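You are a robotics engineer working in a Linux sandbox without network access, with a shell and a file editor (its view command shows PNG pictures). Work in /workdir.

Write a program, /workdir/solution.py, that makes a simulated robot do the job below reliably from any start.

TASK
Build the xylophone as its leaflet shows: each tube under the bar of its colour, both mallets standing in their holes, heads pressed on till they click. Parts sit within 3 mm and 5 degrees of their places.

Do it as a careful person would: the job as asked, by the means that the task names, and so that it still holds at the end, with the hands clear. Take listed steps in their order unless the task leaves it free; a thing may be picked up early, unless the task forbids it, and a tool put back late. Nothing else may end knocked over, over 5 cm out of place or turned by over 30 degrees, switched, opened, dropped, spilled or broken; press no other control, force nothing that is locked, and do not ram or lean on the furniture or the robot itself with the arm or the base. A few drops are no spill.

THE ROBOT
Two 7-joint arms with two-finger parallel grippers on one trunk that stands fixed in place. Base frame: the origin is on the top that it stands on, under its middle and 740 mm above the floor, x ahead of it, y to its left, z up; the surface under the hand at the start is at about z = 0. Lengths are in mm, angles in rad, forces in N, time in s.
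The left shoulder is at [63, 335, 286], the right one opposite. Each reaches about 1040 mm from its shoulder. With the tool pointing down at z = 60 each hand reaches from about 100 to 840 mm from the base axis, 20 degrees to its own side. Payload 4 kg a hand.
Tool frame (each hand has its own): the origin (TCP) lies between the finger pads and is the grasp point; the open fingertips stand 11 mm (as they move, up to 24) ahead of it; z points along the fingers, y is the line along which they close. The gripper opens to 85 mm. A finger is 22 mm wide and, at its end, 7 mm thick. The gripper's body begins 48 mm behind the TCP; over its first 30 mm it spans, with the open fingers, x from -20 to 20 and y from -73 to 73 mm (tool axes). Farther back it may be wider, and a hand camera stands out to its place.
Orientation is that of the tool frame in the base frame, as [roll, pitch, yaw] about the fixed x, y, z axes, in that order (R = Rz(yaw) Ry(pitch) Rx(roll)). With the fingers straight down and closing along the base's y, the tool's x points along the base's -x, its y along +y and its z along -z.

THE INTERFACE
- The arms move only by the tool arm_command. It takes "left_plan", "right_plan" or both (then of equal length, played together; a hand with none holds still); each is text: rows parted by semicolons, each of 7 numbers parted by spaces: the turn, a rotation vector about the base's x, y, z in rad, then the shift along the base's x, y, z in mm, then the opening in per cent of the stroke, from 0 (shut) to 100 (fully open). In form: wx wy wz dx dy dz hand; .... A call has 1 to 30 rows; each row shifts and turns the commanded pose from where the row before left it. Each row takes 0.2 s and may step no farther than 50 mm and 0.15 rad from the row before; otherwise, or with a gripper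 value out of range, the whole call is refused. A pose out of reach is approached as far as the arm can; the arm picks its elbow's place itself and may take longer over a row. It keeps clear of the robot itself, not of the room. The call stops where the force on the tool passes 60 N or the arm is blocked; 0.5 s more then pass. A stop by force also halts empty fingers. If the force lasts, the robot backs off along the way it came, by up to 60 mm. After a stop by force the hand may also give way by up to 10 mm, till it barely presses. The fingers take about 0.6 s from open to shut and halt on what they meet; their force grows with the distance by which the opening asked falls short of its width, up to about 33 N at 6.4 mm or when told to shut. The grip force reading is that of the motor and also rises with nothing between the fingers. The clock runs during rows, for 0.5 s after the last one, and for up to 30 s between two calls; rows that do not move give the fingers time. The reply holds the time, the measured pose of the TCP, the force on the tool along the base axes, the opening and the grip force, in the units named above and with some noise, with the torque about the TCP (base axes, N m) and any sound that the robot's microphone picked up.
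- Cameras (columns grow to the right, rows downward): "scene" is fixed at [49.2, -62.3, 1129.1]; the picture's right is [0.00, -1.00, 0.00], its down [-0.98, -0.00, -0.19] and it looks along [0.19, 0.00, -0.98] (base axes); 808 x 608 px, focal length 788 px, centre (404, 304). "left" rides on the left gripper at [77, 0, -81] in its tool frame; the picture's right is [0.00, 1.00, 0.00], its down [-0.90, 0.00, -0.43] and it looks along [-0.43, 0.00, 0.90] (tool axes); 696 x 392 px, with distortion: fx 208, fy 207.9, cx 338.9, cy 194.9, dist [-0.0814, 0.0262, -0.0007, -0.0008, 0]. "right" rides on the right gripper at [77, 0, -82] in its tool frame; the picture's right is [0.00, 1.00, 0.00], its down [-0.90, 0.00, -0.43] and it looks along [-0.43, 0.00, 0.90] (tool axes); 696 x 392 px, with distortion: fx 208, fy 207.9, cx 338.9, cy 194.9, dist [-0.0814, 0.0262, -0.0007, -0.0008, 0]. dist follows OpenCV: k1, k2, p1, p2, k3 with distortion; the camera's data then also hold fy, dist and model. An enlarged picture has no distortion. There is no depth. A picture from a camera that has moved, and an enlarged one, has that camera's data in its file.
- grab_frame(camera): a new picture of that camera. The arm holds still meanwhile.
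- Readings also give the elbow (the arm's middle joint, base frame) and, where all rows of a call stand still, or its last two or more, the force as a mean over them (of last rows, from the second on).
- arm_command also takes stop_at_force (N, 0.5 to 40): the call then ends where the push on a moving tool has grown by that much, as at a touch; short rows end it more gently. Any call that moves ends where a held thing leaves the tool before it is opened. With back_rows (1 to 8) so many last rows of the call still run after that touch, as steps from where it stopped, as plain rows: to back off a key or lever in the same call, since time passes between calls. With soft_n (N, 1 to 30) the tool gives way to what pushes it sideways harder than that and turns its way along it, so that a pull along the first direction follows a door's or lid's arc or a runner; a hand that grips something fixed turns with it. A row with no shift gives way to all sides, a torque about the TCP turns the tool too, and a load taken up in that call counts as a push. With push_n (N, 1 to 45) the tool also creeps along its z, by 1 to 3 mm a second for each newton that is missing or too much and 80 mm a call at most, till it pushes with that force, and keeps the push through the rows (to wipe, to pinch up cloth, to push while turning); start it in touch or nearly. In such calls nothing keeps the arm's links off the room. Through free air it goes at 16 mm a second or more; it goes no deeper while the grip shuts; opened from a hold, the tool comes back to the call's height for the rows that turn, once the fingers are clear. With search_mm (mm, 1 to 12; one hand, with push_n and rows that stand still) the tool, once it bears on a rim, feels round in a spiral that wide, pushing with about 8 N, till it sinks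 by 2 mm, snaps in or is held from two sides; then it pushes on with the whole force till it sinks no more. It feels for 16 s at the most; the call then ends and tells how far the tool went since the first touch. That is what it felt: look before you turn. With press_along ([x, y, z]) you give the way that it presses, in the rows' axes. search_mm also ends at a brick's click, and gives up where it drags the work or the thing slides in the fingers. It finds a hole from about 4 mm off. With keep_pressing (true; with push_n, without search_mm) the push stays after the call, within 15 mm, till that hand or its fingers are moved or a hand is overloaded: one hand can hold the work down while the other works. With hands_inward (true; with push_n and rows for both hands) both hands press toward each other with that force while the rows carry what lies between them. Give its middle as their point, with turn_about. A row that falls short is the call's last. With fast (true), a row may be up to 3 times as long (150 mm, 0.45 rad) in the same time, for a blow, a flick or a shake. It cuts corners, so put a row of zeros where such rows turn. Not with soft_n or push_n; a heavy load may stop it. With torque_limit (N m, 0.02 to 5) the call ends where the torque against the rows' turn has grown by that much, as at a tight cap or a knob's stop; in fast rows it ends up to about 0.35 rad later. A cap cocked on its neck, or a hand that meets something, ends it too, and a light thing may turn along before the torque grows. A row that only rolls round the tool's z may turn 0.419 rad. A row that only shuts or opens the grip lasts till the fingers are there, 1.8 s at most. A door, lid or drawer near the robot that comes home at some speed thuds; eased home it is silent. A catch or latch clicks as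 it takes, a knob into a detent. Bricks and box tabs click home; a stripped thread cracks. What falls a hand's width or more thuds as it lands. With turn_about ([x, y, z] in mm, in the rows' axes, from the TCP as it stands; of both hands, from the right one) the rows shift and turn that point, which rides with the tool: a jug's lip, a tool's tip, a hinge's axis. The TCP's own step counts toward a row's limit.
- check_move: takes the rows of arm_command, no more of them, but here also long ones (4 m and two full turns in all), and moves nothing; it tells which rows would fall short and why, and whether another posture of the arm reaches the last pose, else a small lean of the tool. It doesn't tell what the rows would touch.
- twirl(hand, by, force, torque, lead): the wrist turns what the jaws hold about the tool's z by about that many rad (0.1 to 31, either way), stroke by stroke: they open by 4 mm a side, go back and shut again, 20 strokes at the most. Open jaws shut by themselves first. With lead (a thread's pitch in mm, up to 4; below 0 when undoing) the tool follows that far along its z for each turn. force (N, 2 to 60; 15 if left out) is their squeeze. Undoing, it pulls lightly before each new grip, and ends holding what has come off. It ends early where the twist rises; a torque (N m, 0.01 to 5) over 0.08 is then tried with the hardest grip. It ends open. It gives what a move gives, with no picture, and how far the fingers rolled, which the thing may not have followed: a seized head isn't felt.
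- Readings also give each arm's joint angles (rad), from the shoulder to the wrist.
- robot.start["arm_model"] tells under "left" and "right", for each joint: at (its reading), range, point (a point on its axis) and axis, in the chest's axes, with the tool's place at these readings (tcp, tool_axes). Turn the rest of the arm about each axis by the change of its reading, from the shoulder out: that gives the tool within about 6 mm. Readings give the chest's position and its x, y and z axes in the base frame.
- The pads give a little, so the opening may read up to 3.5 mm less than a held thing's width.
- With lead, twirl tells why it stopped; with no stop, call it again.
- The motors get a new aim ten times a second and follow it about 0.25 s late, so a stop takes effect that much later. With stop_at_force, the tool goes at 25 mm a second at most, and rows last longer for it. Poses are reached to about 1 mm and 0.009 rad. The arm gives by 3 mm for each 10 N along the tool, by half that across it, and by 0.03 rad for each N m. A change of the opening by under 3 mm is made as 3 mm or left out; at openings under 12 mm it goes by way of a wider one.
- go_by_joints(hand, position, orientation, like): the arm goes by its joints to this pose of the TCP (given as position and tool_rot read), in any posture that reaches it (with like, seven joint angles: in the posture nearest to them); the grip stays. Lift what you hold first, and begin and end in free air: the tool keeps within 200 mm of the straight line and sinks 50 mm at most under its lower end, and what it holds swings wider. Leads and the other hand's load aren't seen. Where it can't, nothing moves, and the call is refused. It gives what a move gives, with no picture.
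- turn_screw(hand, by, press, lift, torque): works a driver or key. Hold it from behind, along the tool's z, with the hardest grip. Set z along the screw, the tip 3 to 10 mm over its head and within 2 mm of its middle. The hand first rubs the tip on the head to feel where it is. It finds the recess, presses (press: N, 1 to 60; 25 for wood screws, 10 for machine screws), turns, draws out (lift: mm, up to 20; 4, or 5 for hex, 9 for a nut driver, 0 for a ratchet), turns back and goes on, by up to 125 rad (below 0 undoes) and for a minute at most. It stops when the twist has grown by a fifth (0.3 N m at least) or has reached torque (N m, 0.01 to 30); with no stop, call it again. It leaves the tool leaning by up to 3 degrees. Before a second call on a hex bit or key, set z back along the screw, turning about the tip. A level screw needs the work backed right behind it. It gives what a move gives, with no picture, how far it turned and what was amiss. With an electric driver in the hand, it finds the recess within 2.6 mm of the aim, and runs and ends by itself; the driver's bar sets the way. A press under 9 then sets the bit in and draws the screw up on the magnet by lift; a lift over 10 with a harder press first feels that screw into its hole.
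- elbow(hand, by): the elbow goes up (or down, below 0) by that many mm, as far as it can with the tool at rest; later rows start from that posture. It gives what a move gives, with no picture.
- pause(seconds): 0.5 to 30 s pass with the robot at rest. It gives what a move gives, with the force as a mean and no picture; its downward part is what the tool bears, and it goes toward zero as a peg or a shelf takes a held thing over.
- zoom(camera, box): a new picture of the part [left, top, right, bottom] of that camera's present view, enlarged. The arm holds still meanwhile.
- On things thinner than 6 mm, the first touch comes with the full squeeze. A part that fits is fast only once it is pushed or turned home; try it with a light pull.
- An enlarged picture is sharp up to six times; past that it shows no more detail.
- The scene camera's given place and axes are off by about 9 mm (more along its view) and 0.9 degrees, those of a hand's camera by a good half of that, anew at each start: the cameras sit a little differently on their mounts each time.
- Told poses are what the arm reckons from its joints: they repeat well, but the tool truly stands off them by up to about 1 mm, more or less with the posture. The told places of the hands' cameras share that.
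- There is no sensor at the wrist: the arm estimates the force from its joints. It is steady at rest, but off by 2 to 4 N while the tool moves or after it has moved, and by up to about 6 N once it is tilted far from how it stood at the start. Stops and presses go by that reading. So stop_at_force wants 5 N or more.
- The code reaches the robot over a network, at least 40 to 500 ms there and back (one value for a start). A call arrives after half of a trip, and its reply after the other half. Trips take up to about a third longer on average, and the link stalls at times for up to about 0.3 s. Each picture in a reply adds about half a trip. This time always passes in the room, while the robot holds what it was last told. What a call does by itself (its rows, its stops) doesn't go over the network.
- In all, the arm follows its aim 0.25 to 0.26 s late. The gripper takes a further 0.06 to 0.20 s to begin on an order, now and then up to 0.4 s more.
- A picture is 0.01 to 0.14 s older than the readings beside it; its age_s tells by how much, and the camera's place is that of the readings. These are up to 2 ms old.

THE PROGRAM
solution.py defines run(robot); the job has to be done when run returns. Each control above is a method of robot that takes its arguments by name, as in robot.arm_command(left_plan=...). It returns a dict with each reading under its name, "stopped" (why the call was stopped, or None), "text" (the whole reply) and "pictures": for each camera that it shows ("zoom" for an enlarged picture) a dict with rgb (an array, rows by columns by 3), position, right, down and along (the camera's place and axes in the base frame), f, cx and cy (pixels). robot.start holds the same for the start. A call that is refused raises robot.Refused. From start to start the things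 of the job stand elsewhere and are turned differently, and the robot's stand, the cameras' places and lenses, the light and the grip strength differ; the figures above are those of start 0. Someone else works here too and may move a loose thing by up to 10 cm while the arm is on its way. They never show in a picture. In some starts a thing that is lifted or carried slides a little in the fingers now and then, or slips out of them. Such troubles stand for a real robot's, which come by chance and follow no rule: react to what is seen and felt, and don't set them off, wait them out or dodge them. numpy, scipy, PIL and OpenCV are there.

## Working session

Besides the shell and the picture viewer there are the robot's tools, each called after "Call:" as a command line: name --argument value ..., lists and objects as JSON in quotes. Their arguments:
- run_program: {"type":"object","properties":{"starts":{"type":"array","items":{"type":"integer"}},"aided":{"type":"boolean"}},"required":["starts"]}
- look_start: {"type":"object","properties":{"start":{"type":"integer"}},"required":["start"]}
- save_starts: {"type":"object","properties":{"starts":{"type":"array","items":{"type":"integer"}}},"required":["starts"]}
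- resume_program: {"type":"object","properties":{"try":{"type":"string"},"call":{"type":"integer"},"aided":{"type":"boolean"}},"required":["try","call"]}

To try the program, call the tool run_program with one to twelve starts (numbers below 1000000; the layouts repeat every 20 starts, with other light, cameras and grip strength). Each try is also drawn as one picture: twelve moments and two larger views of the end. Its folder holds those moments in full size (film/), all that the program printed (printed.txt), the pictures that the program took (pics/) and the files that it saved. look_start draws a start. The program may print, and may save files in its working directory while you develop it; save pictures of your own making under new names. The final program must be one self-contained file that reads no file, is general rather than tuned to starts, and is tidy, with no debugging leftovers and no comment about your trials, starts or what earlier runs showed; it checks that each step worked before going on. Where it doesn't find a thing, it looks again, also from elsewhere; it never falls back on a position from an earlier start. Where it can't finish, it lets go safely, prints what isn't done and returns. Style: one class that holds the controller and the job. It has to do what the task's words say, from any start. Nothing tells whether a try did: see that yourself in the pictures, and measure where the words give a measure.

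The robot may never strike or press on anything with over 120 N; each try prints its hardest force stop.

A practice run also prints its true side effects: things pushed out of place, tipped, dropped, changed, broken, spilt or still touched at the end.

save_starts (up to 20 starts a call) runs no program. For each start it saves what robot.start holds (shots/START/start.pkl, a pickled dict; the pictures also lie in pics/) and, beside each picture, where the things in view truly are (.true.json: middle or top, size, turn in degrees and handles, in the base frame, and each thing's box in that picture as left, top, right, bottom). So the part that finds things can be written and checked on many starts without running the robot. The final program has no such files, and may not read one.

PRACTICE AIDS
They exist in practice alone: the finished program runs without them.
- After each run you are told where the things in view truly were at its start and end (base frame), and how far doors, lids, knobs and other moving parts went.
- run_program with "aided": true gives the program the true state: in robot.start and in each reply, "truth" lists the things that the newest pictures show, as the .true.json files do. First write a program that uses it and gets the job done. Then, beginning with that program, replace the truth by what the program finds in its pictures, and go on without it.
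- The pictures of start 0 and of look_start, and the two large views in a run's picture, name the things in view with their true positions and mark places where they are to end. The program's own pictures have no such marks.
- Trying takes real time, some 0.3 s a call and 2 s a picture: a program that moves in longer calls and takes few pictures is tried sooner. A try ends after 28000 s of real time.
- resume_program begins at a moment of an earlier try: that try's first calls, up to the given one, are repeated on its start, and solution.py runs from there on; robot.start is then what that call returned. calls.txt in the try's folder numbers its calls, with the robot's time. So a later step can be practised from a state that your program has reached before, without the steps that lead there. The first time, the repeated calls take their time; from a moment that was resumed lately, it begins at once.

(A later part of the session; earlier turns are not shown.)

Call:
run_program --starts '[202,204,206,208,209,211,212,214,217,218]' --aided true

```text
start 202: the program ran to its end; ended at 1098 s after 607 calls; force stops 0; side effects: none; picture: runs/018_start202/film.png
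truly, at the start (base frame, mm): red resonator tube middle [211.0, -265.0, 37.0], turned -58.0 degrees; red-dot bar middle [337.0, 284.0, 6.0], turned -81.0 degrees; orange resonator tube middle [240.0, -34.0, 33.0], turned 11.0 degrees; orange-dot bar middle [151.0, 26.0, 6.0], turned 156.0 degrees; yellow resonator tube middle [318.0, -236.0, 29.0], turned 141.0 degrees; yellow-dot bar middle [439.0, 428.0, 6.0], turned -99.0 degrees; green resonator tube middle [422.0, -221.0, 24.0], turned 175.0 degrees; green-dot bar middle [381.0, 205.0, 6.0], turned 96.0 degrees; blue resonator tube middle [477.0, 109.0, 21.0], turned -98.0 degrees; blue-dot bar middle [540.0, 280.0, 6.0], turned 100.0 degrees; mallet stick middle [346.0, -334.0, 19.0], turned -58.0 degrees; mallet stick middle [371.0, -376.0, 19.0], turned -59.0 degrees; mallet head middle [213.0, -112.0, 12.0], turned -29.0 degrees; mallet head middle [277.0, 101.0, 12.0], turned 4.0 degrees; xylophone frame middle [378.0, -10.0, 57.0], turned -90.0 degrees; stick rest middle [359.0, -355.0, 10.0], turned -58.0 degrees
truly, at the end (base frame, mm): red resonator tube middle [377.0, 94.0, 51.0], turned -164.0 degrees; red-dot bar middle [378.0, 95.0, 100.0], turned -90.0 degrees; orange resonator tube middle [378.0, 52.0, 55.0], turned 14.0 degrees; orange-dot bar middle [379.0, 53.0, 100.0], turned -91.0 degrees; yellow resonator tube middle [378.0, 11.0, 59.0], turned 137.0 degrees; yellow-dot bar middle [379.0, 11.0, 100.0], turned -90.0 degrees; green resonator tube middle [378.0, -31.0, 64.0], turned 170.0 degrees; green-dot bar middle [379.0, -31.0, 100.0], turned 90.0 degrees; blue resonator tube middle [378.0, -73.0, 67.0], turned -173.0 degrees; blue-dot bar middle [379.0, -74.0, 100.0], turned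 90.0 degrees; mallet stick middle [411.0, -125.0, 116.0], turned 99.0 degrees; mallet stick middle [345.0, -126.0, 116.0], turned 102.0 degrees; mallet head middle [350.0, -158.0, 12.0], turned -18.0 degrees; mallet head middle [411.0, -125.0, 199.0], turned -116.0 degrees; yellow plug middle [223.0, 624.0, 6.0], turned 148.0 degrees; brown pizza-style box right front ear middle [127.0, -601.0, 2.0], turned to -0.0 degrees (shut 90.0, open 0.0)
truly, parts that move: brown pizza-style box right front ear turns from 90 (shut) to 0 (open) degrees: -0 at the start, -0 to -0 on the way, -0 at the end; brown pizza-style box right side turns from 90 (shut) to 0 (open) degrees: 0 at the start, 0 to 0 on the way, 0 at the end; brown pizza-style box left front ear turns from 90 (shut) to 0 (open) degrees: -0 at the start, -0 to -0 on the way, -0 at the end; brown pizza-style box front wall turns from 90 (shut) to 0 (open) degrees: -0 at the start, -0 to -0 on the way, -0 at the end; brown pizza-style box wall top turns from 90 (shut) to 0 (open) degrees: -0 at the start, -0 to -0 on the way, -0 at the end; brown pizza-style box inner wall turns from 90 (shut) to 0 (open) degrees: -0 at the start, -0 to -0 on the way, -0 at the end
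Setback: the blue tube slipped out.
Setback: the first stick slipped out.
Setback: there is no grip on the first stick.
Setback: the second stick slipped out.
Setback: there is no grip on the first stick.
Setback: the second stick slipped out.
Setback: the second head slipped out.
Setback: there is no grip on the second head.
Setback: there is no grip on the second head.
Setback: there is no grip on the second head.
Setback: there is no grip on the second head.
Setback: there is no grip on the second head.
Setback: there is no grip on the second head.
Setback: there is no grip on the second head.
Setback: there is no grip on the second head.
Setback: there is no grip on the second head.
Not in place: second head.

start 204: the program ran to its end; ended at 532 s after 252 calls; force stops 0; side effects: none; picture: runs/018_start204/film.png
truly, at the start (base frame, mm): red resonator tube middle [432.0, -223.0, 37.0], turned 6.0 degrees; red-dot bar middle [357.0, 345.0, 6.0], turned -93.0 degrees; orange resonator tube middle [358.0, -236.0, 33.0], turned 99.0 degrees; orange-dot bar middle [82.0, 120.0, 6.0], turned 112.0 degrees; yellow resonator tube middle [223.0, 101.0, 29.0], turned 71.0 degrees; yellow-dot bar middle [478.0, 469.0, 6.0], turned -84.0 degrees; green resonator tube middle [368.0, -154.0, 24.0], turned -15.0 degrees; green-dot bar middle [255.0, 239.0, 6.0], turned 116.0 degrees; blue resonator tube middle [129.0, 19.0, 21.0], turned -148.0 degrees; blue-dot bar middle [268.0, 432.0, 6.0], turned -64.0 degrees; mallet stick middle [411.0, -297.0, 19.0], turned -96.0 degrees; mallet stick middle [406.0, -346.0, 19.0], turned -96.0 degrees; mallet head middle [186.0, -115.0, 12.0], turned -112.0 degrees; mallet head middle [235.0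, -148.0, 12.0], turned -107.0 degrees; xylophone leaflet middle [570.0, 51.0, 133.0], turned -89.0 degrees; xylophone frame middle [328.0, 40.0, 57.0], turned -90.0 degrees
truly, at the end (base frame, mm): red resonator tube middle [328.0, 145.0, 51.0], turned 7.0 degrees; red-dot bar middle [357.0, 345.0, 6.0], turned -93.0 degrees; orange resonator tube middle [328.0, 104.0, 55.0], turned 100.0 degrees; orange-dot bar middle [82.0, 120.0, 6.0], turned 112.0 degrees; yellow resonator tube middle [329.0, 62.0, 59.0], turned 14.0 degrees; yellow-dot bar middle [478.0, 469.0, 6.0], turned -84.0 degrees; green resonator tube middle [327.0, 19.0, 64.0], turned 15.0 degrees; green-dot bar middle [255.0, 239.0, 6.0], turned 116.0 degrees; blue resonator tube middle [102.0, -59.0, 21.0], turned 81.0 degrees; blue-dot bar middle [268.0, 432.0, 6.0], turned -64.0 degrees; mallet stick middle [411.0, -297.0, 19.0], turned -96.0 degrees; mallet stick middle [406.0, -346.0, 19.0], turned -96.0 degrees; mallet head middle [186.0, -115.0, 12.0], turned -112.0 degrees; mallet head middle [235.0, -148.0, 12.0], turned -107.0 degrees; yellow plug middle [173.0, 674.0, 6.0], turned 148.0 degrees; yellow plug middle [213.0, 674.0, 6.0], turned 17.0 degrees
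truly, parts that move: brown pizza-style box right side turns from 90 (shut) to 0 (open) degrees: 0 at the start, 0 to 0 on the way, 0 at the end; brown pizza-style box left side turns from 90 (shut) to 0 (open) degrees: 0 at the start, 0 to 0 on the way, 0 at the end; brown pizza-style box left front ear turns from 90 (shut) to 0 (open) degrees: -0 at the start, -0 to -0 on the way, -0 at the end; brown pizza-style box front wall turns from 90 (shut) to 0 (open) degrees: -0 at the start, -0 to -0 on the way, -0 at the end
Setback: the blue tube slipped out.
Setback: there is no grip on the blue tube.
Setback: there is no grip on the blue tube.
Setback: there is no grip on the blue tube.
Setback: there is no grip on the blue tube.
Setback: there is no grip on the blue tube.
Setback: there is no grip on the blue tube.
Setback: there is no grip on the blue tube.
Setback: there is no grip on the blue tube.
Setback: there is no grip on the blue tube.
Not in place: blue tube, blue bar, green bar, yellow bar, orange bar, red bar, first stick, second stick, first head, second head.

start 206: the program ran to its end; ended at 2615 s after 1363 calls; force stops 0; side effects: none; picture: runs/018_start206/film.png
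truly, at the start (base frame, mm): red resonator tube middle [372.0, -349.0, 37.0], turned 121.0 degrees; red-dot bar middle [410.0, 192.0, 6.0], turned -92.0 degrees; orange resonator tube middle [407.0, -296.0, 33.0], turned 99.0 degrees; orange-dot bar middle [411.0, 83.0, 6.0], turned -89.0 degrees; yellow resonator tube middle [272.0, -74.0, 29.0], turned 39.0 degrees; yellow-dot bar middle [406.0, 304.0, 6.0], turned -87.0 degrees; green resonator tube middle [207.0, -166.0, 24.0], turned 46.0 degrees; green-dot bar middle [367.0, 137.0, 6.0], turned -86.0 degrees; blue resonator tube middle [487.0, 6.0, 21.0], turned -142.0 degrees; blue-dot bar middle [379.0, 249.0, 6.0], turned -85.0 degrees; mallet stick middle [433.0, -431.0, 19.0], turned -83.0 degrees; mallet stick middle [439.0, -479.0, 19.0], turned -83.0 degrees; mallet head middle [538.0, -366.0, 12.0], turned 46.0 degrees; mallet head middle [324.0, -508.0, 12.0], turned -94.0 degrees; stick rest middle [436.0, -455.0, 10.0], turned -83.0 degrees; xylophone leaflet middle [632.0, -110.0, 133.0], turned -90.0 degrees
truly, at the end (base frame, mm): red resonator tube middle [377.0, -2.0, 51.0], turned -180.0 degrees; red-dot bar middle [378.0, -3.0, 100.0], turned -90.0 degrees; orange resonator tube middle [376.0, -43.0, 55.0], turned 110.0 degrees; orange-dot bar middle [378.0, -44.0, 100.0], turned -90.0 degrees; yellow resonator tube middle [376.0, -85.0, 59.0], turned -13.0 degrees; yellow-dot bar middle [377.0, -86.0, 100.0], turned -91.0 degrees; green resonator tube middle [377.0, -128.0, 64.0], turned 60.0 degrees; green-dot bar middle [377.0, -128.0, 100.0], turned 90.0 degrees; blue resonator tube middle [377.0, -169.0, 67.0], turned -167.0 degrees; blue-dot bar middle [376.0, -169.0, 100.0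], turned -90.0 degrees; mallet stick middle [344.0, -222.0, 116.0], turned -10.0 degrees; mallet stick middle [289.0, -103.0, 62.0], turned 105.0 degrees; mallet head middle [349.0, -107.0, 121.0], turned -27.0 degrees; mallet head middle [446.0, -338.0, 12.0], turned -126.0 degrees; brown pizza-style box right front ear middle [127.0, -701.0, 2.0], turned to -0.0 degrees (shut 90.0, open 0.0); brown pizza-style box inner wall middle [245.0, -641.0, 2.0], turned to -0.0 degrees (shut 90.0, open 0.0)
truly, parts that move: brown pizza-style box right front ear turns from 90 (shut) to 0 (open) degrees: -0 at the start, -0 to -0 on the way, -0 at the end; brown pizza-style box inner wall turns from 90 (shut) to 0 (open) degrees: -0 at the start, -0 to -0 on the way, -0 at the end; brown pizza-style box left front ear turns from 90 (shut) to 0 (open) degrees: -0 at the start, -0 to -0 on the way, -0 at the end; brown pizza-style box wall top turns from 90 (shut) to 0 (open) degrees: -0 at the start, -0 to -0 on the way, -0 at the end
Setback: the orange bar is not seen between the fingers.
Setback: the second stick slipped out.
Setback: the second stick slipped out.
Setback: the first head is not seen between the fingers.
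Setback: the first head slipped out.
Setback: the first head is not in sight.
Setback: the first head is not in sight.
Setback: the first head is not where it was.
Setback: the first head is not in sight.
Setback: the second head slipped out.
Setback: the second head does not go in.
Setback: the second head does not go in.
Setback: the second head does not go in.
Setback: the second head does not go in.
Setback: the second head does not go in.
Setback: the second head does not go in.
Setback: the second head does not go in.
Setback: the second head does not go in.
Setback: the second head does not go in.
Not in place: first head, second head.

start 208: the program ran to its end; ended at 790 s after 268 calls; force stops 0; side effects: none; picture: runs/018_start208/film.png
truly, at the start (base frame, mm): red resonator tube middle [200.0, -675.0, 37.0], turned -89.0 degrees; red-dot bar middle [384.0, -7.0, 6.0], turned -88.0 degrees; orange resonator tube middle [392.0, -512.0, 33.0], turned 80.0 degrees; orange-dot bar middle [219.0, -128.0, 6.0], turned 98.0 degrees; yellow resonator tube middle [267.0, -499.0, 29.0], turned -160.0 degrees; yellow-dot bar middle [357.0, 128.0, 6.0], turned -87.0 degrees; green resonator tube middle [173.0, -266.0, 24.0], turned -142.0 degrees; green-dot bar middle [353.0, -60.0, 6.0], turned -87.0 degrees; blue resonator tube middle [318.0, -715.0, 21.0], turned 59.0 degrees; blue-dot bar middle [349.0, 61.0, 6.0], turned -89.0 degrees; mallet stick middle [357.0, -602.0, 19.0], turned -79.0 degrees; mallet stick middle [366.0, -650.0, 19.0], turned -80.0 degrees; mallet head middle [448.0, -708.0, 12.0], turned -100.0 degrees; mallet head middle [230.0, -599.0, 12.0], turned 44.0 degrees; brown pizza-style box inner wall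 middle [195.0, -841.0, 2.0], turned to -0.0 degrees (shut 90.0, open 0.0); stick rest middle [361.0, -626.0, 10.0], turned -80.0 degrees
truly, at the end (base frame, mm): red resonator tube middle [200.0, -675.0, 37.0], turned -89.0 degrees; red-dot bar middle [384.0, -7.0, 6.0], turned -88.0 degrees; orange resonator tube middle [392.0, -512.0, 33.0], turned 80.0 degrees; orange-dot bar middle [219.0, -128.0, 6.0], turned 98.0 degrees; yellow resonator tube middle [267.0, -499.0, 29.0], turned -160.0 degrees; yellow-dot bar middle [357.0, 128.0, 6.0], turned -87.0 degrees; green resonator tube middle [173.0, -266.0, 24.0], turned -142.0 degrees; green-dot bar middle [353.0, -60.0, 6.0], turned -87.0 degrees; blue resonator tube middle [310.0, -748.0, 14.0], turned -47.0 degrees; blue-dot bar middle [349.0, 61.0, 6.0], turned -89.0 degrees; mallet stick middle [357.0, -602.0, 19.0], turned -79.0 degrees; mallet stick middle [366.0, -650.0, 19.0], turned -79.0 degrees; mallet head middle [448.0, -708.0, 12.0], turned -100.0 degrees; mallet head middle [230.0, -599.0, 12.0], turned 44.0 degrees; brown pizza-style box inner wall middle [195.0, -841.0, 2.0], turned to -0.0 degrees (shut 90.0, open 0.0); stick rest middle [361.0, -626.0, 10.0], turned -80.0 degrees
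truly, parts that move: brown pizza-style box inner wall turns from 90 (shut) to 0 (open) degrees: -0 at the start, -0 to -0 on the way, -0 at the end; brown pizza-style box left front ear turns from 90 (shut) to 0 (open) degrees: -0 at the start, -0 to -0 on the way, -0 at the end
Setback: the blue tube slipped out.
Setback: the blue tube slipped out.
Setback: the blue tube slipped out.
Setback: the blue tube slipped out.
Setback: the blue tube slipped out.
Setback: the blue tube slipped out.
Setback: the blue tube slipped out.
Setback: the blue tube slipped out.
Setback: the blue tube slipped out.
Setback: the blue tube slipped out.
Not in place: blue tube, green tube, yellow tube, orange tube, red tube, blue bar, green bar, yellow bar, orange bar, red bar, first stick, second stick, first head, second head.

start 209: the program ran to its end; ended at 1169 s after 663 calls; force stops 0; side effects: none; picture: runs/018_start209/film.png
truly, at the start (base frame, mm): red resonator tube middle [603.0, -374.0, 37.0], turned -6.0 degrees; red-dot bar middle [298.0, 192.0, 6.0], turned -84.0 degrees; orange resonator tube middle [165.0, -371.0, 33.0], turned 152.0 degrees; orange-dot bar middle [159.0, -22.0, 6.0], turned 1.0 degrees; yellow resonator tube middle [421.0, -333.0, 29.0], turned -3.0 degrees; yellow-dot bar middle [486.0, 319.0, 6.0], turned -93.0 degrees; green resonator tube middle [241.0, -73.0, 24.0], turned 29.0 degrees; green-dot bar middle [375.0, 85.0, 6.0], turned -109.0 degrees; blue resonator tube middle [267.0, -313.0, 21.0], turned -92.0 degrees; blue-dot bar middle [394.0, 265.0, 6.0], turned -86.0 degrees; mallet stick middle [428.0, -429.0, 19.0], turned -76.0 degrees; mallet stick middle [441.0, -476.0, 19.0], turned -76.0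 degrees; mallet head middle [168.0, -245.0, 12.0], turned 31.0 degrees; mallet head middle [331.0, -333.0, 12.0], turned 117.0 degrees; brown pizza-style box front wall middle [245.0, -700.0, 2.0], turned to -0.0 degrees (shut 90.0, open 0.0); brown pizza-style box left front ear middle [363.0, -701.0, 2.0], turned to -0.0 degrees (shut 90.0, open 0.0)
truly, at the end (base frame, mm): red resonator tube middle [378.0, -5.0, 51.0], turned 131.0 degrees; red-dot bar middle [378.0, -4.0, 100.0], turned -90.0 degrees; orange resonator tube middle [378.0, -47.0, 55.0], turned -105.0 degrees; orange-dot bar middle [377.0, -46.0, 100.0], turned 90.0 degrees; yellow resonator tube middle [378.0, -89.0, 59.0], turned 56.0 degrees; yellow-dot bar middle [377.0, -88.0, 100.0], turned -90.0 degrees; green resonator tube middle [378.0, -131.0, 64.0], turned 58.0 degrees; green-dot bar middle [378.0, -131.0, 100.0], turned -90.0 degrees; blue resonator tube middle [378.0, -172.0, 67.0], turned -112.0 degrees; blue-dot bar middle [378.0, -173.0, 100.0], turned 90.0 degrees; mallet stick middle [346.0, -225.0, 116.0], turned 74.0 degrees; mallet stick middle [410.0, -225.0, 116.0], turned 147.0 degrees; mallet head middle [448.0, 242.0, 12.0], turned -15.0 degrees; mallet head middle [346.0, -225.0, 199.0], turned 131.0 degrees; brown pizza-style box right front ear middle [127.0, -701.0, 2.0], turned to -0.0 degrees (shut 90.0, open 0.0); brown pizza-style box inner wall middle [245.0, -641.0, 2.0], turned to -0.0 degrees (shut 90.0, open 0.0)
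truly, parts that move: brown pizza-style box front wall turns from 90 (shut) to 0 (open) degrees: -0 at the start, -0 to -0 on the way, -0 at the end; brown pizza-style box left front ear turns from 90 (shut) to 0 (open) degrees: -0 at the start, -0 to -0 on the way, -0 at the end; brown pizza-style box right front ear turns from 90 (shut) to 0 (open) degrees: -0 at the start, -0 to -0 on the way, -0 at the end; brown pizza-style box inner wall turns from 90 (shut) to 0 (open) degrees: -0 at the start, -0 to -0 on the way, -0 at the end
Setback: it found no way there; nothing moved.
Setback: the blue tube slipped out.
Setback: the first stick slipped out.
Setback: the first stick slipped out.
Setback: the first head slipped out.
Setback: there is no grip on the first head.
Setback: the first head does not go in.
Setback: the first head is not seen between the fingers.
Setback: the first head is not seen between the fingers.
Setback: the first head is not seen between the fingers.
Setback: the first head is not seen between the fingers.
Setback: the first head is not seen between the fingers.
Setback: the first head is not seen between the fingers.
Setback: the first head is not where it was.
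Not in place: first head.

start 211: the program ran to its end; ended at 952 s after 432 calls; force stops 0; side effects: none; picture: runs/018_start211/film.png
truly, at the start (base frame, mm): red resonator tube middle [416.0, -562.0, 37.0], turned 70.0 degrees; red-dot bar middle [433.0, -58.0, 6.0], turned -92.0 degrees; orange resonator tube middle [224.0, -474.0, 33.0], turned 17.0 degrees; orange-dot bar middle [331.0, -183.0, 6.0], turned -86.0 degrees; yellow resonator tube middle [145.0, -550.0, 29.0], turned 117.0 degrees; yellow-dot bar middle [295.0, 65.0, 6.0], turned -89.0 degrees; green resonator tube middle [244.0, -704.0, 24.0], turned 77.0 degrees; green-dot bar middle [342.0, -107.0, 6.0], turned -92.0 degrees; blue resonator tube middle [506.0, -722.0, 21.0], turned -171.0 degrees; blue-dot bar middle [354.0, 7.0, 6.0], turned -86.0 degrees; mallet stick middle [369.0, -669.0, 19.0], turned -89.0 degrees; mallet stick middle [370.0, -718.0, 19.0], turned -89.0 degrees; mallet head middle [294.0, -545.0, 12.0], turned 176.0 degrees; mallet head middle [343.0, -580.0, 12.0], turned 131.0 degrees; stick rest middle [370.0, -693.0, 10.0], turned -89.0 degrees; xylophone frame middle [328.0, -360.0, 57.0], turned -90.0 degrees
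truly, at the end (base frame, mm): red resonator tube middle [328.0, -254.0, 51.0], turned 162.0 degrees; red-dot bar middle [328.0, -255.0, 100.0], turned -90.0 degrees; orange resonator tube middle [328.0, -297.0, 55.0], turned 87.0 degrees; orange-dot bar middle [329.0, -297.0, 100.0], turned -90.0 degrees; yellow resonator tube middle [329.0, -339.0, 59.0], turned 105.0 degrees; yellow-dot bar middle [329.0, -339.0, 100.0], turned -90.0 degrees; green resonator tube middle [329.0, -381.0, 64.0], turned 119.0 degrees; green-dot bar middle [328.0, -381.0, 100.0], turned -90.0 degrees; blue resonator tube middle [328.0, -423.0, 67.0], turned -149.0 degrees; blue-dot bar middle [328.0, -423.0, 100.0], turned -90.0 degrees; mallet stick middle [412.0, -517.0, 6.0], turned 125.0 degrees; mallet stick middle [297.0, -476.0, 116.0], turned 49.0 degrees; mallet head middle [294.0, -545.0, 12.0], turned 176.0 degrees; mallet head middle [343.0, -581.0, 12.0], turned 131.0 degrees
truly, parts that move: brown pizza-style box inner wall turns from 90 (shut) to 0 (open) degrees: -0 at the start, -0 to -0 on the way, -0 at the end; brown pizza-style box left front ear turns from 90 (shut) to 0 (open) degrees: -0 at the start, -0 to -0 on the way, -0 at the end
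Setback: the yellow tube slipped out.
Setback: the first stick slipped out.
Setback: there is no grip on the first stick.
Setback: there is no grip on the first stick.
Setback: there is no grip on the first stick.
Setback: there is no grip on the first stick.
Setback: there is no grip on the first stick.
Setback: there is no grip on the first stick.
Setback: there is no grip on the first stick.
Setback: there is no grip on the first stick.
Setback: there is no grip on the first stick.
Not in place: first stick, first head, second head.

start 212: the program ran to its end; ended at 971 s after 527 calls; force stops 0; side effects: none; picture: runs/018_start212/film.png
truly, at the start (base frame, mm): red resonator tube middle [183.0, -208.0, 37.0], turned 95.0 degrees; red-dot bar middle [329.0, 197.0, 6.0], turned 95.0 degrees; orange resonator tube middle [229.0, -439.0, 33.0], turned -84.0 degrees; orange-dot bar middle [341.0, 66.0, 6.0], turned -95.0 degrees; yellow resonator tube middle [191.0, -303.0, 29.0], turned -40.0 degrees; yellow-dot bar middle [451.0, 319.0, 6.0], turned -79.0 degrees; green resonator tube middle [250.0, -254.0, 24.0], turned -134.0 degrees; green-dot bar middle [365.0, 133.0, 6.0], turned -92.0 degrees; blue resonator tube middle [488.0, -295.0, 21.0], turned -96.0 degrees; blue-dot bar middle [398.0, 249.0, 6.0], turned -89.0 degrees; mallet stick middle [432.0, -427.0, 19.0], turned -83.0 degrees; mallet stick middle [439.0, -476.0, 19.0], turned -83.0 degrees; mallet head middle [241.0, -136.0, 12.0], turned 157.0 degrees; mallet head middle [420.0, -337.0, 12.0], turned -137.0 degrees; stick rest middle [435.0, -452.0, 10.0], turned -83.0 degrees; xylophone leaflet middle [627.0, -86.0, 133.0], turned -89.0 degrees
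truly, at the end (base frame, mm): red resonator tube middle [379.0, -5.0, 51.0], turned 136.0 degrees; red-dot bar middle [378.0, -5.0, 100.0], turned 90.0 degrees; orange resonator tube middle [378.0, -47.0, 55.0], turned 20.0 degrees; orange-dot bar middle [378.0, -46.0, 100.0], turned -90.0 degrees; yellow resonator tube middle [378.0, -89.0, 59.0], turned -40.0 degrees; yellow-dot bar middle [379.0, -88.0, 100.0], turned -90.0 degrees; green resonator tube middle [378.0, -131.0, 64.0], turned -93.0 degrees; green-dot bar middle [379.0, -131.0, 100.0], turned -90.0 degrees; blue resonator tube middle [378.0, -173.0, 67.0], turned -68.0 degrees; blue-dot bar middle [378.0, -173.0, 100.0], turned -90.0 degrees; mallet stick middle [345.0, -224.0, 116.0], turned 85.0 degrees; mallet stick middle [404.0, -362.0, 8.0], turned -175.0 degrees; mallet head middle [241.0, -136.0, 12.0], turned 157.0 degrees; mallet head middle [420.0, -337.0, 12.0], turned -136.0 degrees; brown pizza-style box right front ear middle [127.0, -701.0, 2.0], turned to -0.0 degrees (shut 90.0, open 0.0); brown pizza-style box inner wall middle [245.0, -641.0, 2.0], turned to -0.0 degrees (shut 90.0, open 0.0)
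truly, parts that move: brown pizza-style box right front ear turns from 90 (shut) to 0 (open) degrees: -0 at the start, -0 to -0 on the way, -0 at the end; brown pizza-style box inner wall turns from 90 (shut) to 0 (open) degrees: -0 at the start, -0 to -0 on the way, -0 at the end; brown pizza-style box left front ear turns from 90 (shut) to 0 (open) degrees: -0 at the start, -0 to -0 on the way, -0 at the end
Setback: the green tube slipped out.
Setback: the first stick slipped out.
Setback: the first stick is not where it was.
Setback: the first stick is not where it was.
Setback: the first stick is not where it was.
Setback: the first stick is not where it was.
Setback: the first stick is not where it was.
Setback: there is no grip on the first stick.
Setback: there is no grip on the first stick.
Setback: there is no grip on the first stick.
Setback: there is no grip on the first stick.
Not in place: first stick, first head, second head.

start 214: the program ran to its end; ended at 1026 s after 337 calls; force stops 0; side effects: none; picture: runs/018_start214/film.png
truly, at the start (base frame, mm): red resonator tube middle [436.0, -755.0, 37.0], turned -68.0 degrees; red-dot bar middle [246.0, -170.0, 6.0], turned 89.0 degrees; orange resonator tube middle [369.0, -719.0, 33.0], turned 77.0 degrees; orange-dot bar middle [252.0, -277.0, 6.0], turned -94.0 degrees; yellow resonator tube middle [75.0, -511.0, 29.0], turned 173.0 degrees; yellow-dot bar middle [322.0, -44.0, 6.0], turned -90.0 degrees; green resonator tube middle [-4.0, -602.0, 24.0], turned 108.0 degrees; green-dot bar middle [269.0, -219.0, 6.0], turned -91.0 degrees; blue resonator tube middle [113.0, -561.0, 21.0], turned -96.0 degrees; blue-dot bar middle [135.0, -87.0, 6.0], turned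 103.0 degrees; mallet stick middle [213.0, -752.0, 19.0], turned -119.0 degrees; mallet stick middle [190.0, -795.0, 19.0], turned -119.0 degrees; mallet head middle [333.0, -820.0, 12.0], turned -154.0 degrees; mallet head middle [310.0, -673.0, 12.0], turned 2.0 degrees; stick rest middle [201.0, -774.0, 10.0], turned -119.0 degrees; blue patch lead middle [332.0, 79.0, 3.0]
truly, at the end (base frame, mm): red resonator tube middle [227.0, -355.0, 51.0], turned 102.0 degrees; red-dot bar middle [246.0, -170.0, 6.0], turned 89.0 degrees; orange resonator tube middle [228.0, -397.0, 55.0], turned 120.0 degrees; orange-dot bar middle [252.0, -277.0, 6.0], turned -94.0 degrees; yellow resonator tube middle [229.0, -439.0, 59.0], turned -169.0 degrees; yellow-dot bar middle [322.0, -44.0, 6.0], turned -90.0 degrees; green resonator tube middle [215.0, -460.0, 96.0], turned 104.0 degrees; green-dot bar middle [269.0, -219.0, 6.0], turned -91.0 degrees; blue resonator tube middle [237.0, -490.0, 88.0], turned 72.0 degrees; blue-dot bar middle [135.0, -87.0, 6.0], turned 103.0 degrees; mallet stick middle [213.0, -752.0, 19.0], turned -119.0 degrees; mallet stick middle [190.0, -795.0, 19.0], turned -119.0 degrees; mallet head middle [333.0, -820.0, 12.0], turned -154.0 degrees; mallet head middle [310.0, -673.0, 12.0], turned 2.0 degrees; xylophone frame middle [228.0, -460.0, 57.0], turned -90.0 degrees; stick rest middle [201.0, -774.0, 10.0], turned -119.0 degrees
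truly, parts that move: brown pizza-style box inner wall turns from 90 (shut) to 0 (open) degrees: -0 at the start, -0 to -0 on the way, -0 at the end; brown pizza-style box wall top turns from 90 (shut) to 0 (open) degrees: -0 at the start, -0 to -0 on the way, -0 at the end
Setback: the blue tube slipped out.
Setback: the yellow tube is not where it was.
Setback: the green tube slipped out.
Setback: the green tube slipped out.
Setback: there is no grip on the blue tube.
Setback: there is no grip on the blue tube.
Setback: there is no grip on the blue tube.
Setback: there is no grip on the blue tube.
Setback: there is no grip on the blue tube.
Setback: there is no grip on the blue tube.
Setback: there is no grip on the blue tube.
Setback: there is no grip on the blue tube.
Setback: there is no grip on the blue tube.
Not in place: blue tube, green tube, blue bar, green bar, yellow bar, orange bar, red bar, first stick, second stick, first head, second head.

start 217: the program ran to its end; ended at 856 s after 518 calls; force stops 2, the hardest at 78 N; side effects: none; picture: runs/018_start217/film.png
truly, at the start (base frame, mm): red resonator tube middle [505.0, -246.0, 37.0], turned 76.0 degrees; red-dot bar middle [446.0, 293.0, 6.0], turned -94.0 degrees; orange resonator tube middle [489.0, 40.0, 33.0], turned 148.0 degrees; orange-dot bar middle [221.0, 162.0, 6.0], turned -87.0 degrees; yellow resonator tube middle [231.0, 6.0, 29.0], turned 109.0 degrees; yellow-dot bar middle [309.0, 435.0, 6.0], turned -94.0 degrees; green resonator tube middle [118.0, -220.0, 24.0], turned 98.0 degrees; green-dot bar middle [388.0, 227.0, 6.0], turned -95.0 degrees; blue resonator tube middle [373.0, -223.0, 21.0], turned -46.0 degrees; blue-dot bar middle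 [368.0, 370.0, 6.0], turned -98.0 degrees; mallet stick middle [405.0, -306.0, 19.0], turned -87.0 degrees; mallet stick middle [407.0, -354.0, 19.0], turned -88.0 degrees; mallet head middle [495.0, -79.0, 12.0], turned 43.0 degrees; mallet head middle [498.0, -152.0, 12.0], turned -118.0 degrees; xylophone frame middle [378.0, -10.0, 57.0], turned -90.0 degrees; xylophone leaflet middle [634.0, -29.0, 133.0], turned -90.0 degrees
truly, at the end (base frame, mm): red resonator tube middle [378.0, 95.0, 51.0], turned 134.0 degrees; red-dot bar middle [378.0, 96.0, 100.0], turned -90.0 degrees; orange resonator tube middle [378.0, 54.0, 55.0], turned 175.0 degrees; orange-dot bar middle [378.0, 53.0, 100.0], turned -91.0 degrees; yellow resonator tube middle [379.0, 10.0, 59.0], turned -17.0 degrees; yellow-dot bar middle [378.0, 12.0, 100.0], turned -90.0 degrees; green resonator tube middle [378.0, -31.0, 64.0], turned 74.0 degrees; green-dot bar middle [378.0, -31.0, 100.0], turned -90.0 degrees; blue resonator tube middle [379.0, -72.0, 67.0], turned -15.0 degrees; blue-dot bar middle [377.0, -72.0, 100.0], turned -90.0 degrees; mallet stick middle [201.0, 130.0, 9.0], turned 153.0 degrees; mallet stick middle [410.0, -125.0, 116.0], turned 153.0 degrees; mallet head middle [435.0, -111.0, 88.0], turned 40.0 degrees; mallet head middle [238.0, 205.0, 13.0], turned -30.0 degrees; yellow plug middle [223.0, 624.0, 6.0], turned 148.0 degrees; brown pizza-style box right front ear middle [127.0, -601.0, 2.0], turned to -0.0 degrees (shut 90.0, open 0.0)
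truly, parts that move: brown pizza-style box right front ear turns from 90 (shut) to 0 (open) degrees: -0 at the start, -0 to -0 on the way, -0 at the end; brown pizza-style box right side turns from 90 (shut) to 0 (open) degrees: 0 at the start, 0 to 0 on the way, 0 at the end; brown pizza-style box left front ear turns from 90 (shut) to 0 (open) degrees: -0 at the start, -0 to -0 on the way, -0 at the end; brown pizza-style box front wall turns from 90 (shut) to 0 (open) degrees: -0 at the start, -0 to -0 on the way, -0 at the end; brown pizza-style box wall top turns from 90 (shut) to 0 (open) degrees: -0 at the start, -0 to -0 on the way, -0 at the end
Setback: the first head slipped out.
Setback: the second head is not seen between the fingers.
Setback: the right hand was stopped.
Setback: the right hand was stopped.
Setback: the second head is not where it was.
Setback: the second head is not where it was.
Setback: the second head is not where it was.
Setback: the second head is not where it was.
Setback: the second head is not where it was.
Setback: the second head is not where it was.
Setback: the second head is not where it was.
Not in place: first head, second head.

start 218: the program ran to its end; ended at 1220 s after 877 calls; force stops 0; side effects: none; picture: runs/018_start218/film.png
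truly, at the start (base frame, mm): red resonator tube middle [220.0, -579.0, 37.0], turned -120.0 degrees; red-dot bar middle [414.0, -66.0, 6.0], turned -94.0 degrees; orange resonator tube middle [432.0, -294.0, 33.0], turned 137.0 degrees; orange-dot bar middle [348.0, -175.0, 6.0], turned -91.0 degrees; yellow resonator tube middle [527.0, -613.0, 29.0], turned -107.0 degrees; yellow-dot bar middle [399.0, 84.0, 6.0], turned -87.0 degrees; green resonator tube middle [453.0, -767.0, 24.0], turned -32.0 degrees; green-dot bar middle [366.0, -123.0, 6.0], turned -86.0 degrees; blue resonator tube middle [373.0, -583.0, 21.0], turned 74.0 degrees; blue-dot bar middle [242.0, -6.0, 6.0], turned -84.0 degrees; mallet stick middle [382.0, -654.0, 19.0], turned -93.0 degrees; mallet stick middle [380.0, -703.0, 19.0], turned -93.0 degrees; mallet head middle [274.0, -549.0, 12.0], turned -103.0 degrees; mallet head middle [429.0, -512.0, 12.0], turned -32.0 degrees; xylophone frame middle [328.0, -360.0, 57.0], turned -90.0 degrees; xylophone leaflet middle [582.0, -360.0, 133.0], turned -90.0 degrees
truly, at the end (base frame, mm): red resonator tube middle [328.0, -255.0, 51.0], turned 1.0 degrees; red-dot bar middle [329.0, -255.0, 100.0], turned -90.0 degrees; orange resonator tube middle [327.0, -297.0, 55.0], turned -164.0 degrees; orange-dot bar middle [329.0, -297.0, 100.0], turned -90.0 degrees; yellow resonator tube middle [328.0, -340.0, 59.0], turned -105.0 degrees; yellow-dot bar middle [328.0, -339.0, 100.0], turned -90.0 degrees; green resonator tube middle [329.0, -381.0, 64.0], turned -45.0 degrees; green-dot bar middle [329.0, -381.0, 100.0], turned -90.0 degrees; blue resonator tube middle [329.0, -424.0, 67.0], turned 104.0 degrees; blue-dot bar middle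 [329.0, -423.0, 100.0], turned -90.0 degrees; mallet stick middle [360.0, -475.0, 116.0], turned 43.0 degrees; mallet stick middle [296.0, -475.0, 116.0], turned 3.0 degrees; mallet head middle [360.0, -475.0, 199.0], turned -68.0 degrees; mallet head middle [198.0, -11.0, 12.0], turned -46.0 degrees
truly, parts that move: brown pizza-style box left front ear turns from 90 (shut) to 0 (open) degrees: -0 at the start, -0 to -0 on the way, -0 at the end; brown pizza-style box inner wall turns from 90 (shut) to 0 (open) degrees: -0 at the start, -0 to -0 on the way, -0 at the end; brown pizza-style box wall top turns from 90 (shut) to 0 (open) degrees: -0 at the start, -0 to -0 on the way, -0 at the end
Setback: the second head slipped out.
Setback: the second head does not go in.
Setback: the second head does not go in.
Setback: the second head does not go in.
Setback: the second head does not go in.
Setback: the second head does not go in.
Setback: the second head does not go in.
Setback: the second head does not go in.
Setback: the second head does not go in.
Not in place: second head.
```

```bash
cd /workdir; ls; wc -l src/*.py; cat build.sh; cat sm.sh; cat lg.sh; cat ed.py
```

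```text
ba0.pkl
build.sh
col.py
collect.py
dev.py
ed.py
harness.py
lg.sh
lib.py
mont.py
o1.txt
o2.txt
old
p1.py
p2.py
p3.py
p4.py
p5.py
p6.py
pics
rect.py
runs
rv.py
shots
sm.sh
solution.py
src
start0
t1.py
t10.py
t11.py
t12.py
t13.py
t14.py
t15.py
t16.py
t17.py
t18.py
t19.py
t2.py
t20.py
t21.py
t22.py
t23.py
t24.py
t25.py
t26.py
t27.py
t28.py
t3.py
t4.py
t5.py
t6.py
t7.py
t8.py
t9.py
truth.py
v
view.py
vw.py
  205 src/a_geometry.py
  131 src/b_models.py
  222 src/c_vision.py
   32 src/d_map.py
  193 src/d_search.py
  189 src/e_paths.py
  921 src/f_job.py
 1893 total
#!/bin/bash
cd /workdir; cat src/*.py > lib.py
if [ "$1" = final ]; then cp lib.py solution.py; else cat lib.py harness.py | sed "s/^#INJECT/_INJ=dict($1)/" > solution.py; fi
#!/bin/bash
# sm.sh batch : summary
for d in runs/$1_start*; do echo "== $d $(tail -1 $d/log.txt | cut -c1-60)"; grep -h "!!" $d/log.txt | awk '{t=$1; $1="";$2="";$3=""; if($0!=p) print "  ",t,$0; p=$0}' | cut -c1-150 | head -${2:-12}
awk '/> insert/{printf "%s%s:",substr($4,1,1),substr($5,1,1)} /> enter/{split($8,a,"|"); z=a[1]; f=1} f&&/stop_at_force/{s=$0; sub(/.*0} \[/,"",s); split(s,b,"[],[]"); if($0~/stopped/) printf "%.1f! ", b[3]-z; else printf ". "; f=0} /> press/{p=1} p&&/heard: snap/{s=$0; sub(/.*force.: /,"",s); sub(/}.*/,"",s); printf "snap%s ",s; p=0} END{print ""}' $d/log.txt; done
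#!/bin/bash
# lg.sh run_dir pattern lines
awk -v p="$2" '$0~p{f=1} f' runs/*$1/log.txt | grep -v "> feel\|< feel\|> settle\|> find_parts\|> plan\|> take\|> install\|!! install\|!! take" | sed 's/  */ /g; s/, / /g' | cut -c1-${4:-200} | head -${3:-50}
def sub(f,a,b):
    s=open(f).read();assert a in s,(f,a);open(f,'w').write(s.replace(a,b,1))
def between(f,a,b,new):
    s=open(f).read();i=s.index(a);j=s.index(b,i) if b else len(s);open(f,'w').write(s[:i]+new+s[j:])
G,M,C,H,S,P,J=['src/'+n+'.py' for n in 'a_geometry b_models c_vision d_map d_search e_paths f_job'.split()]
```

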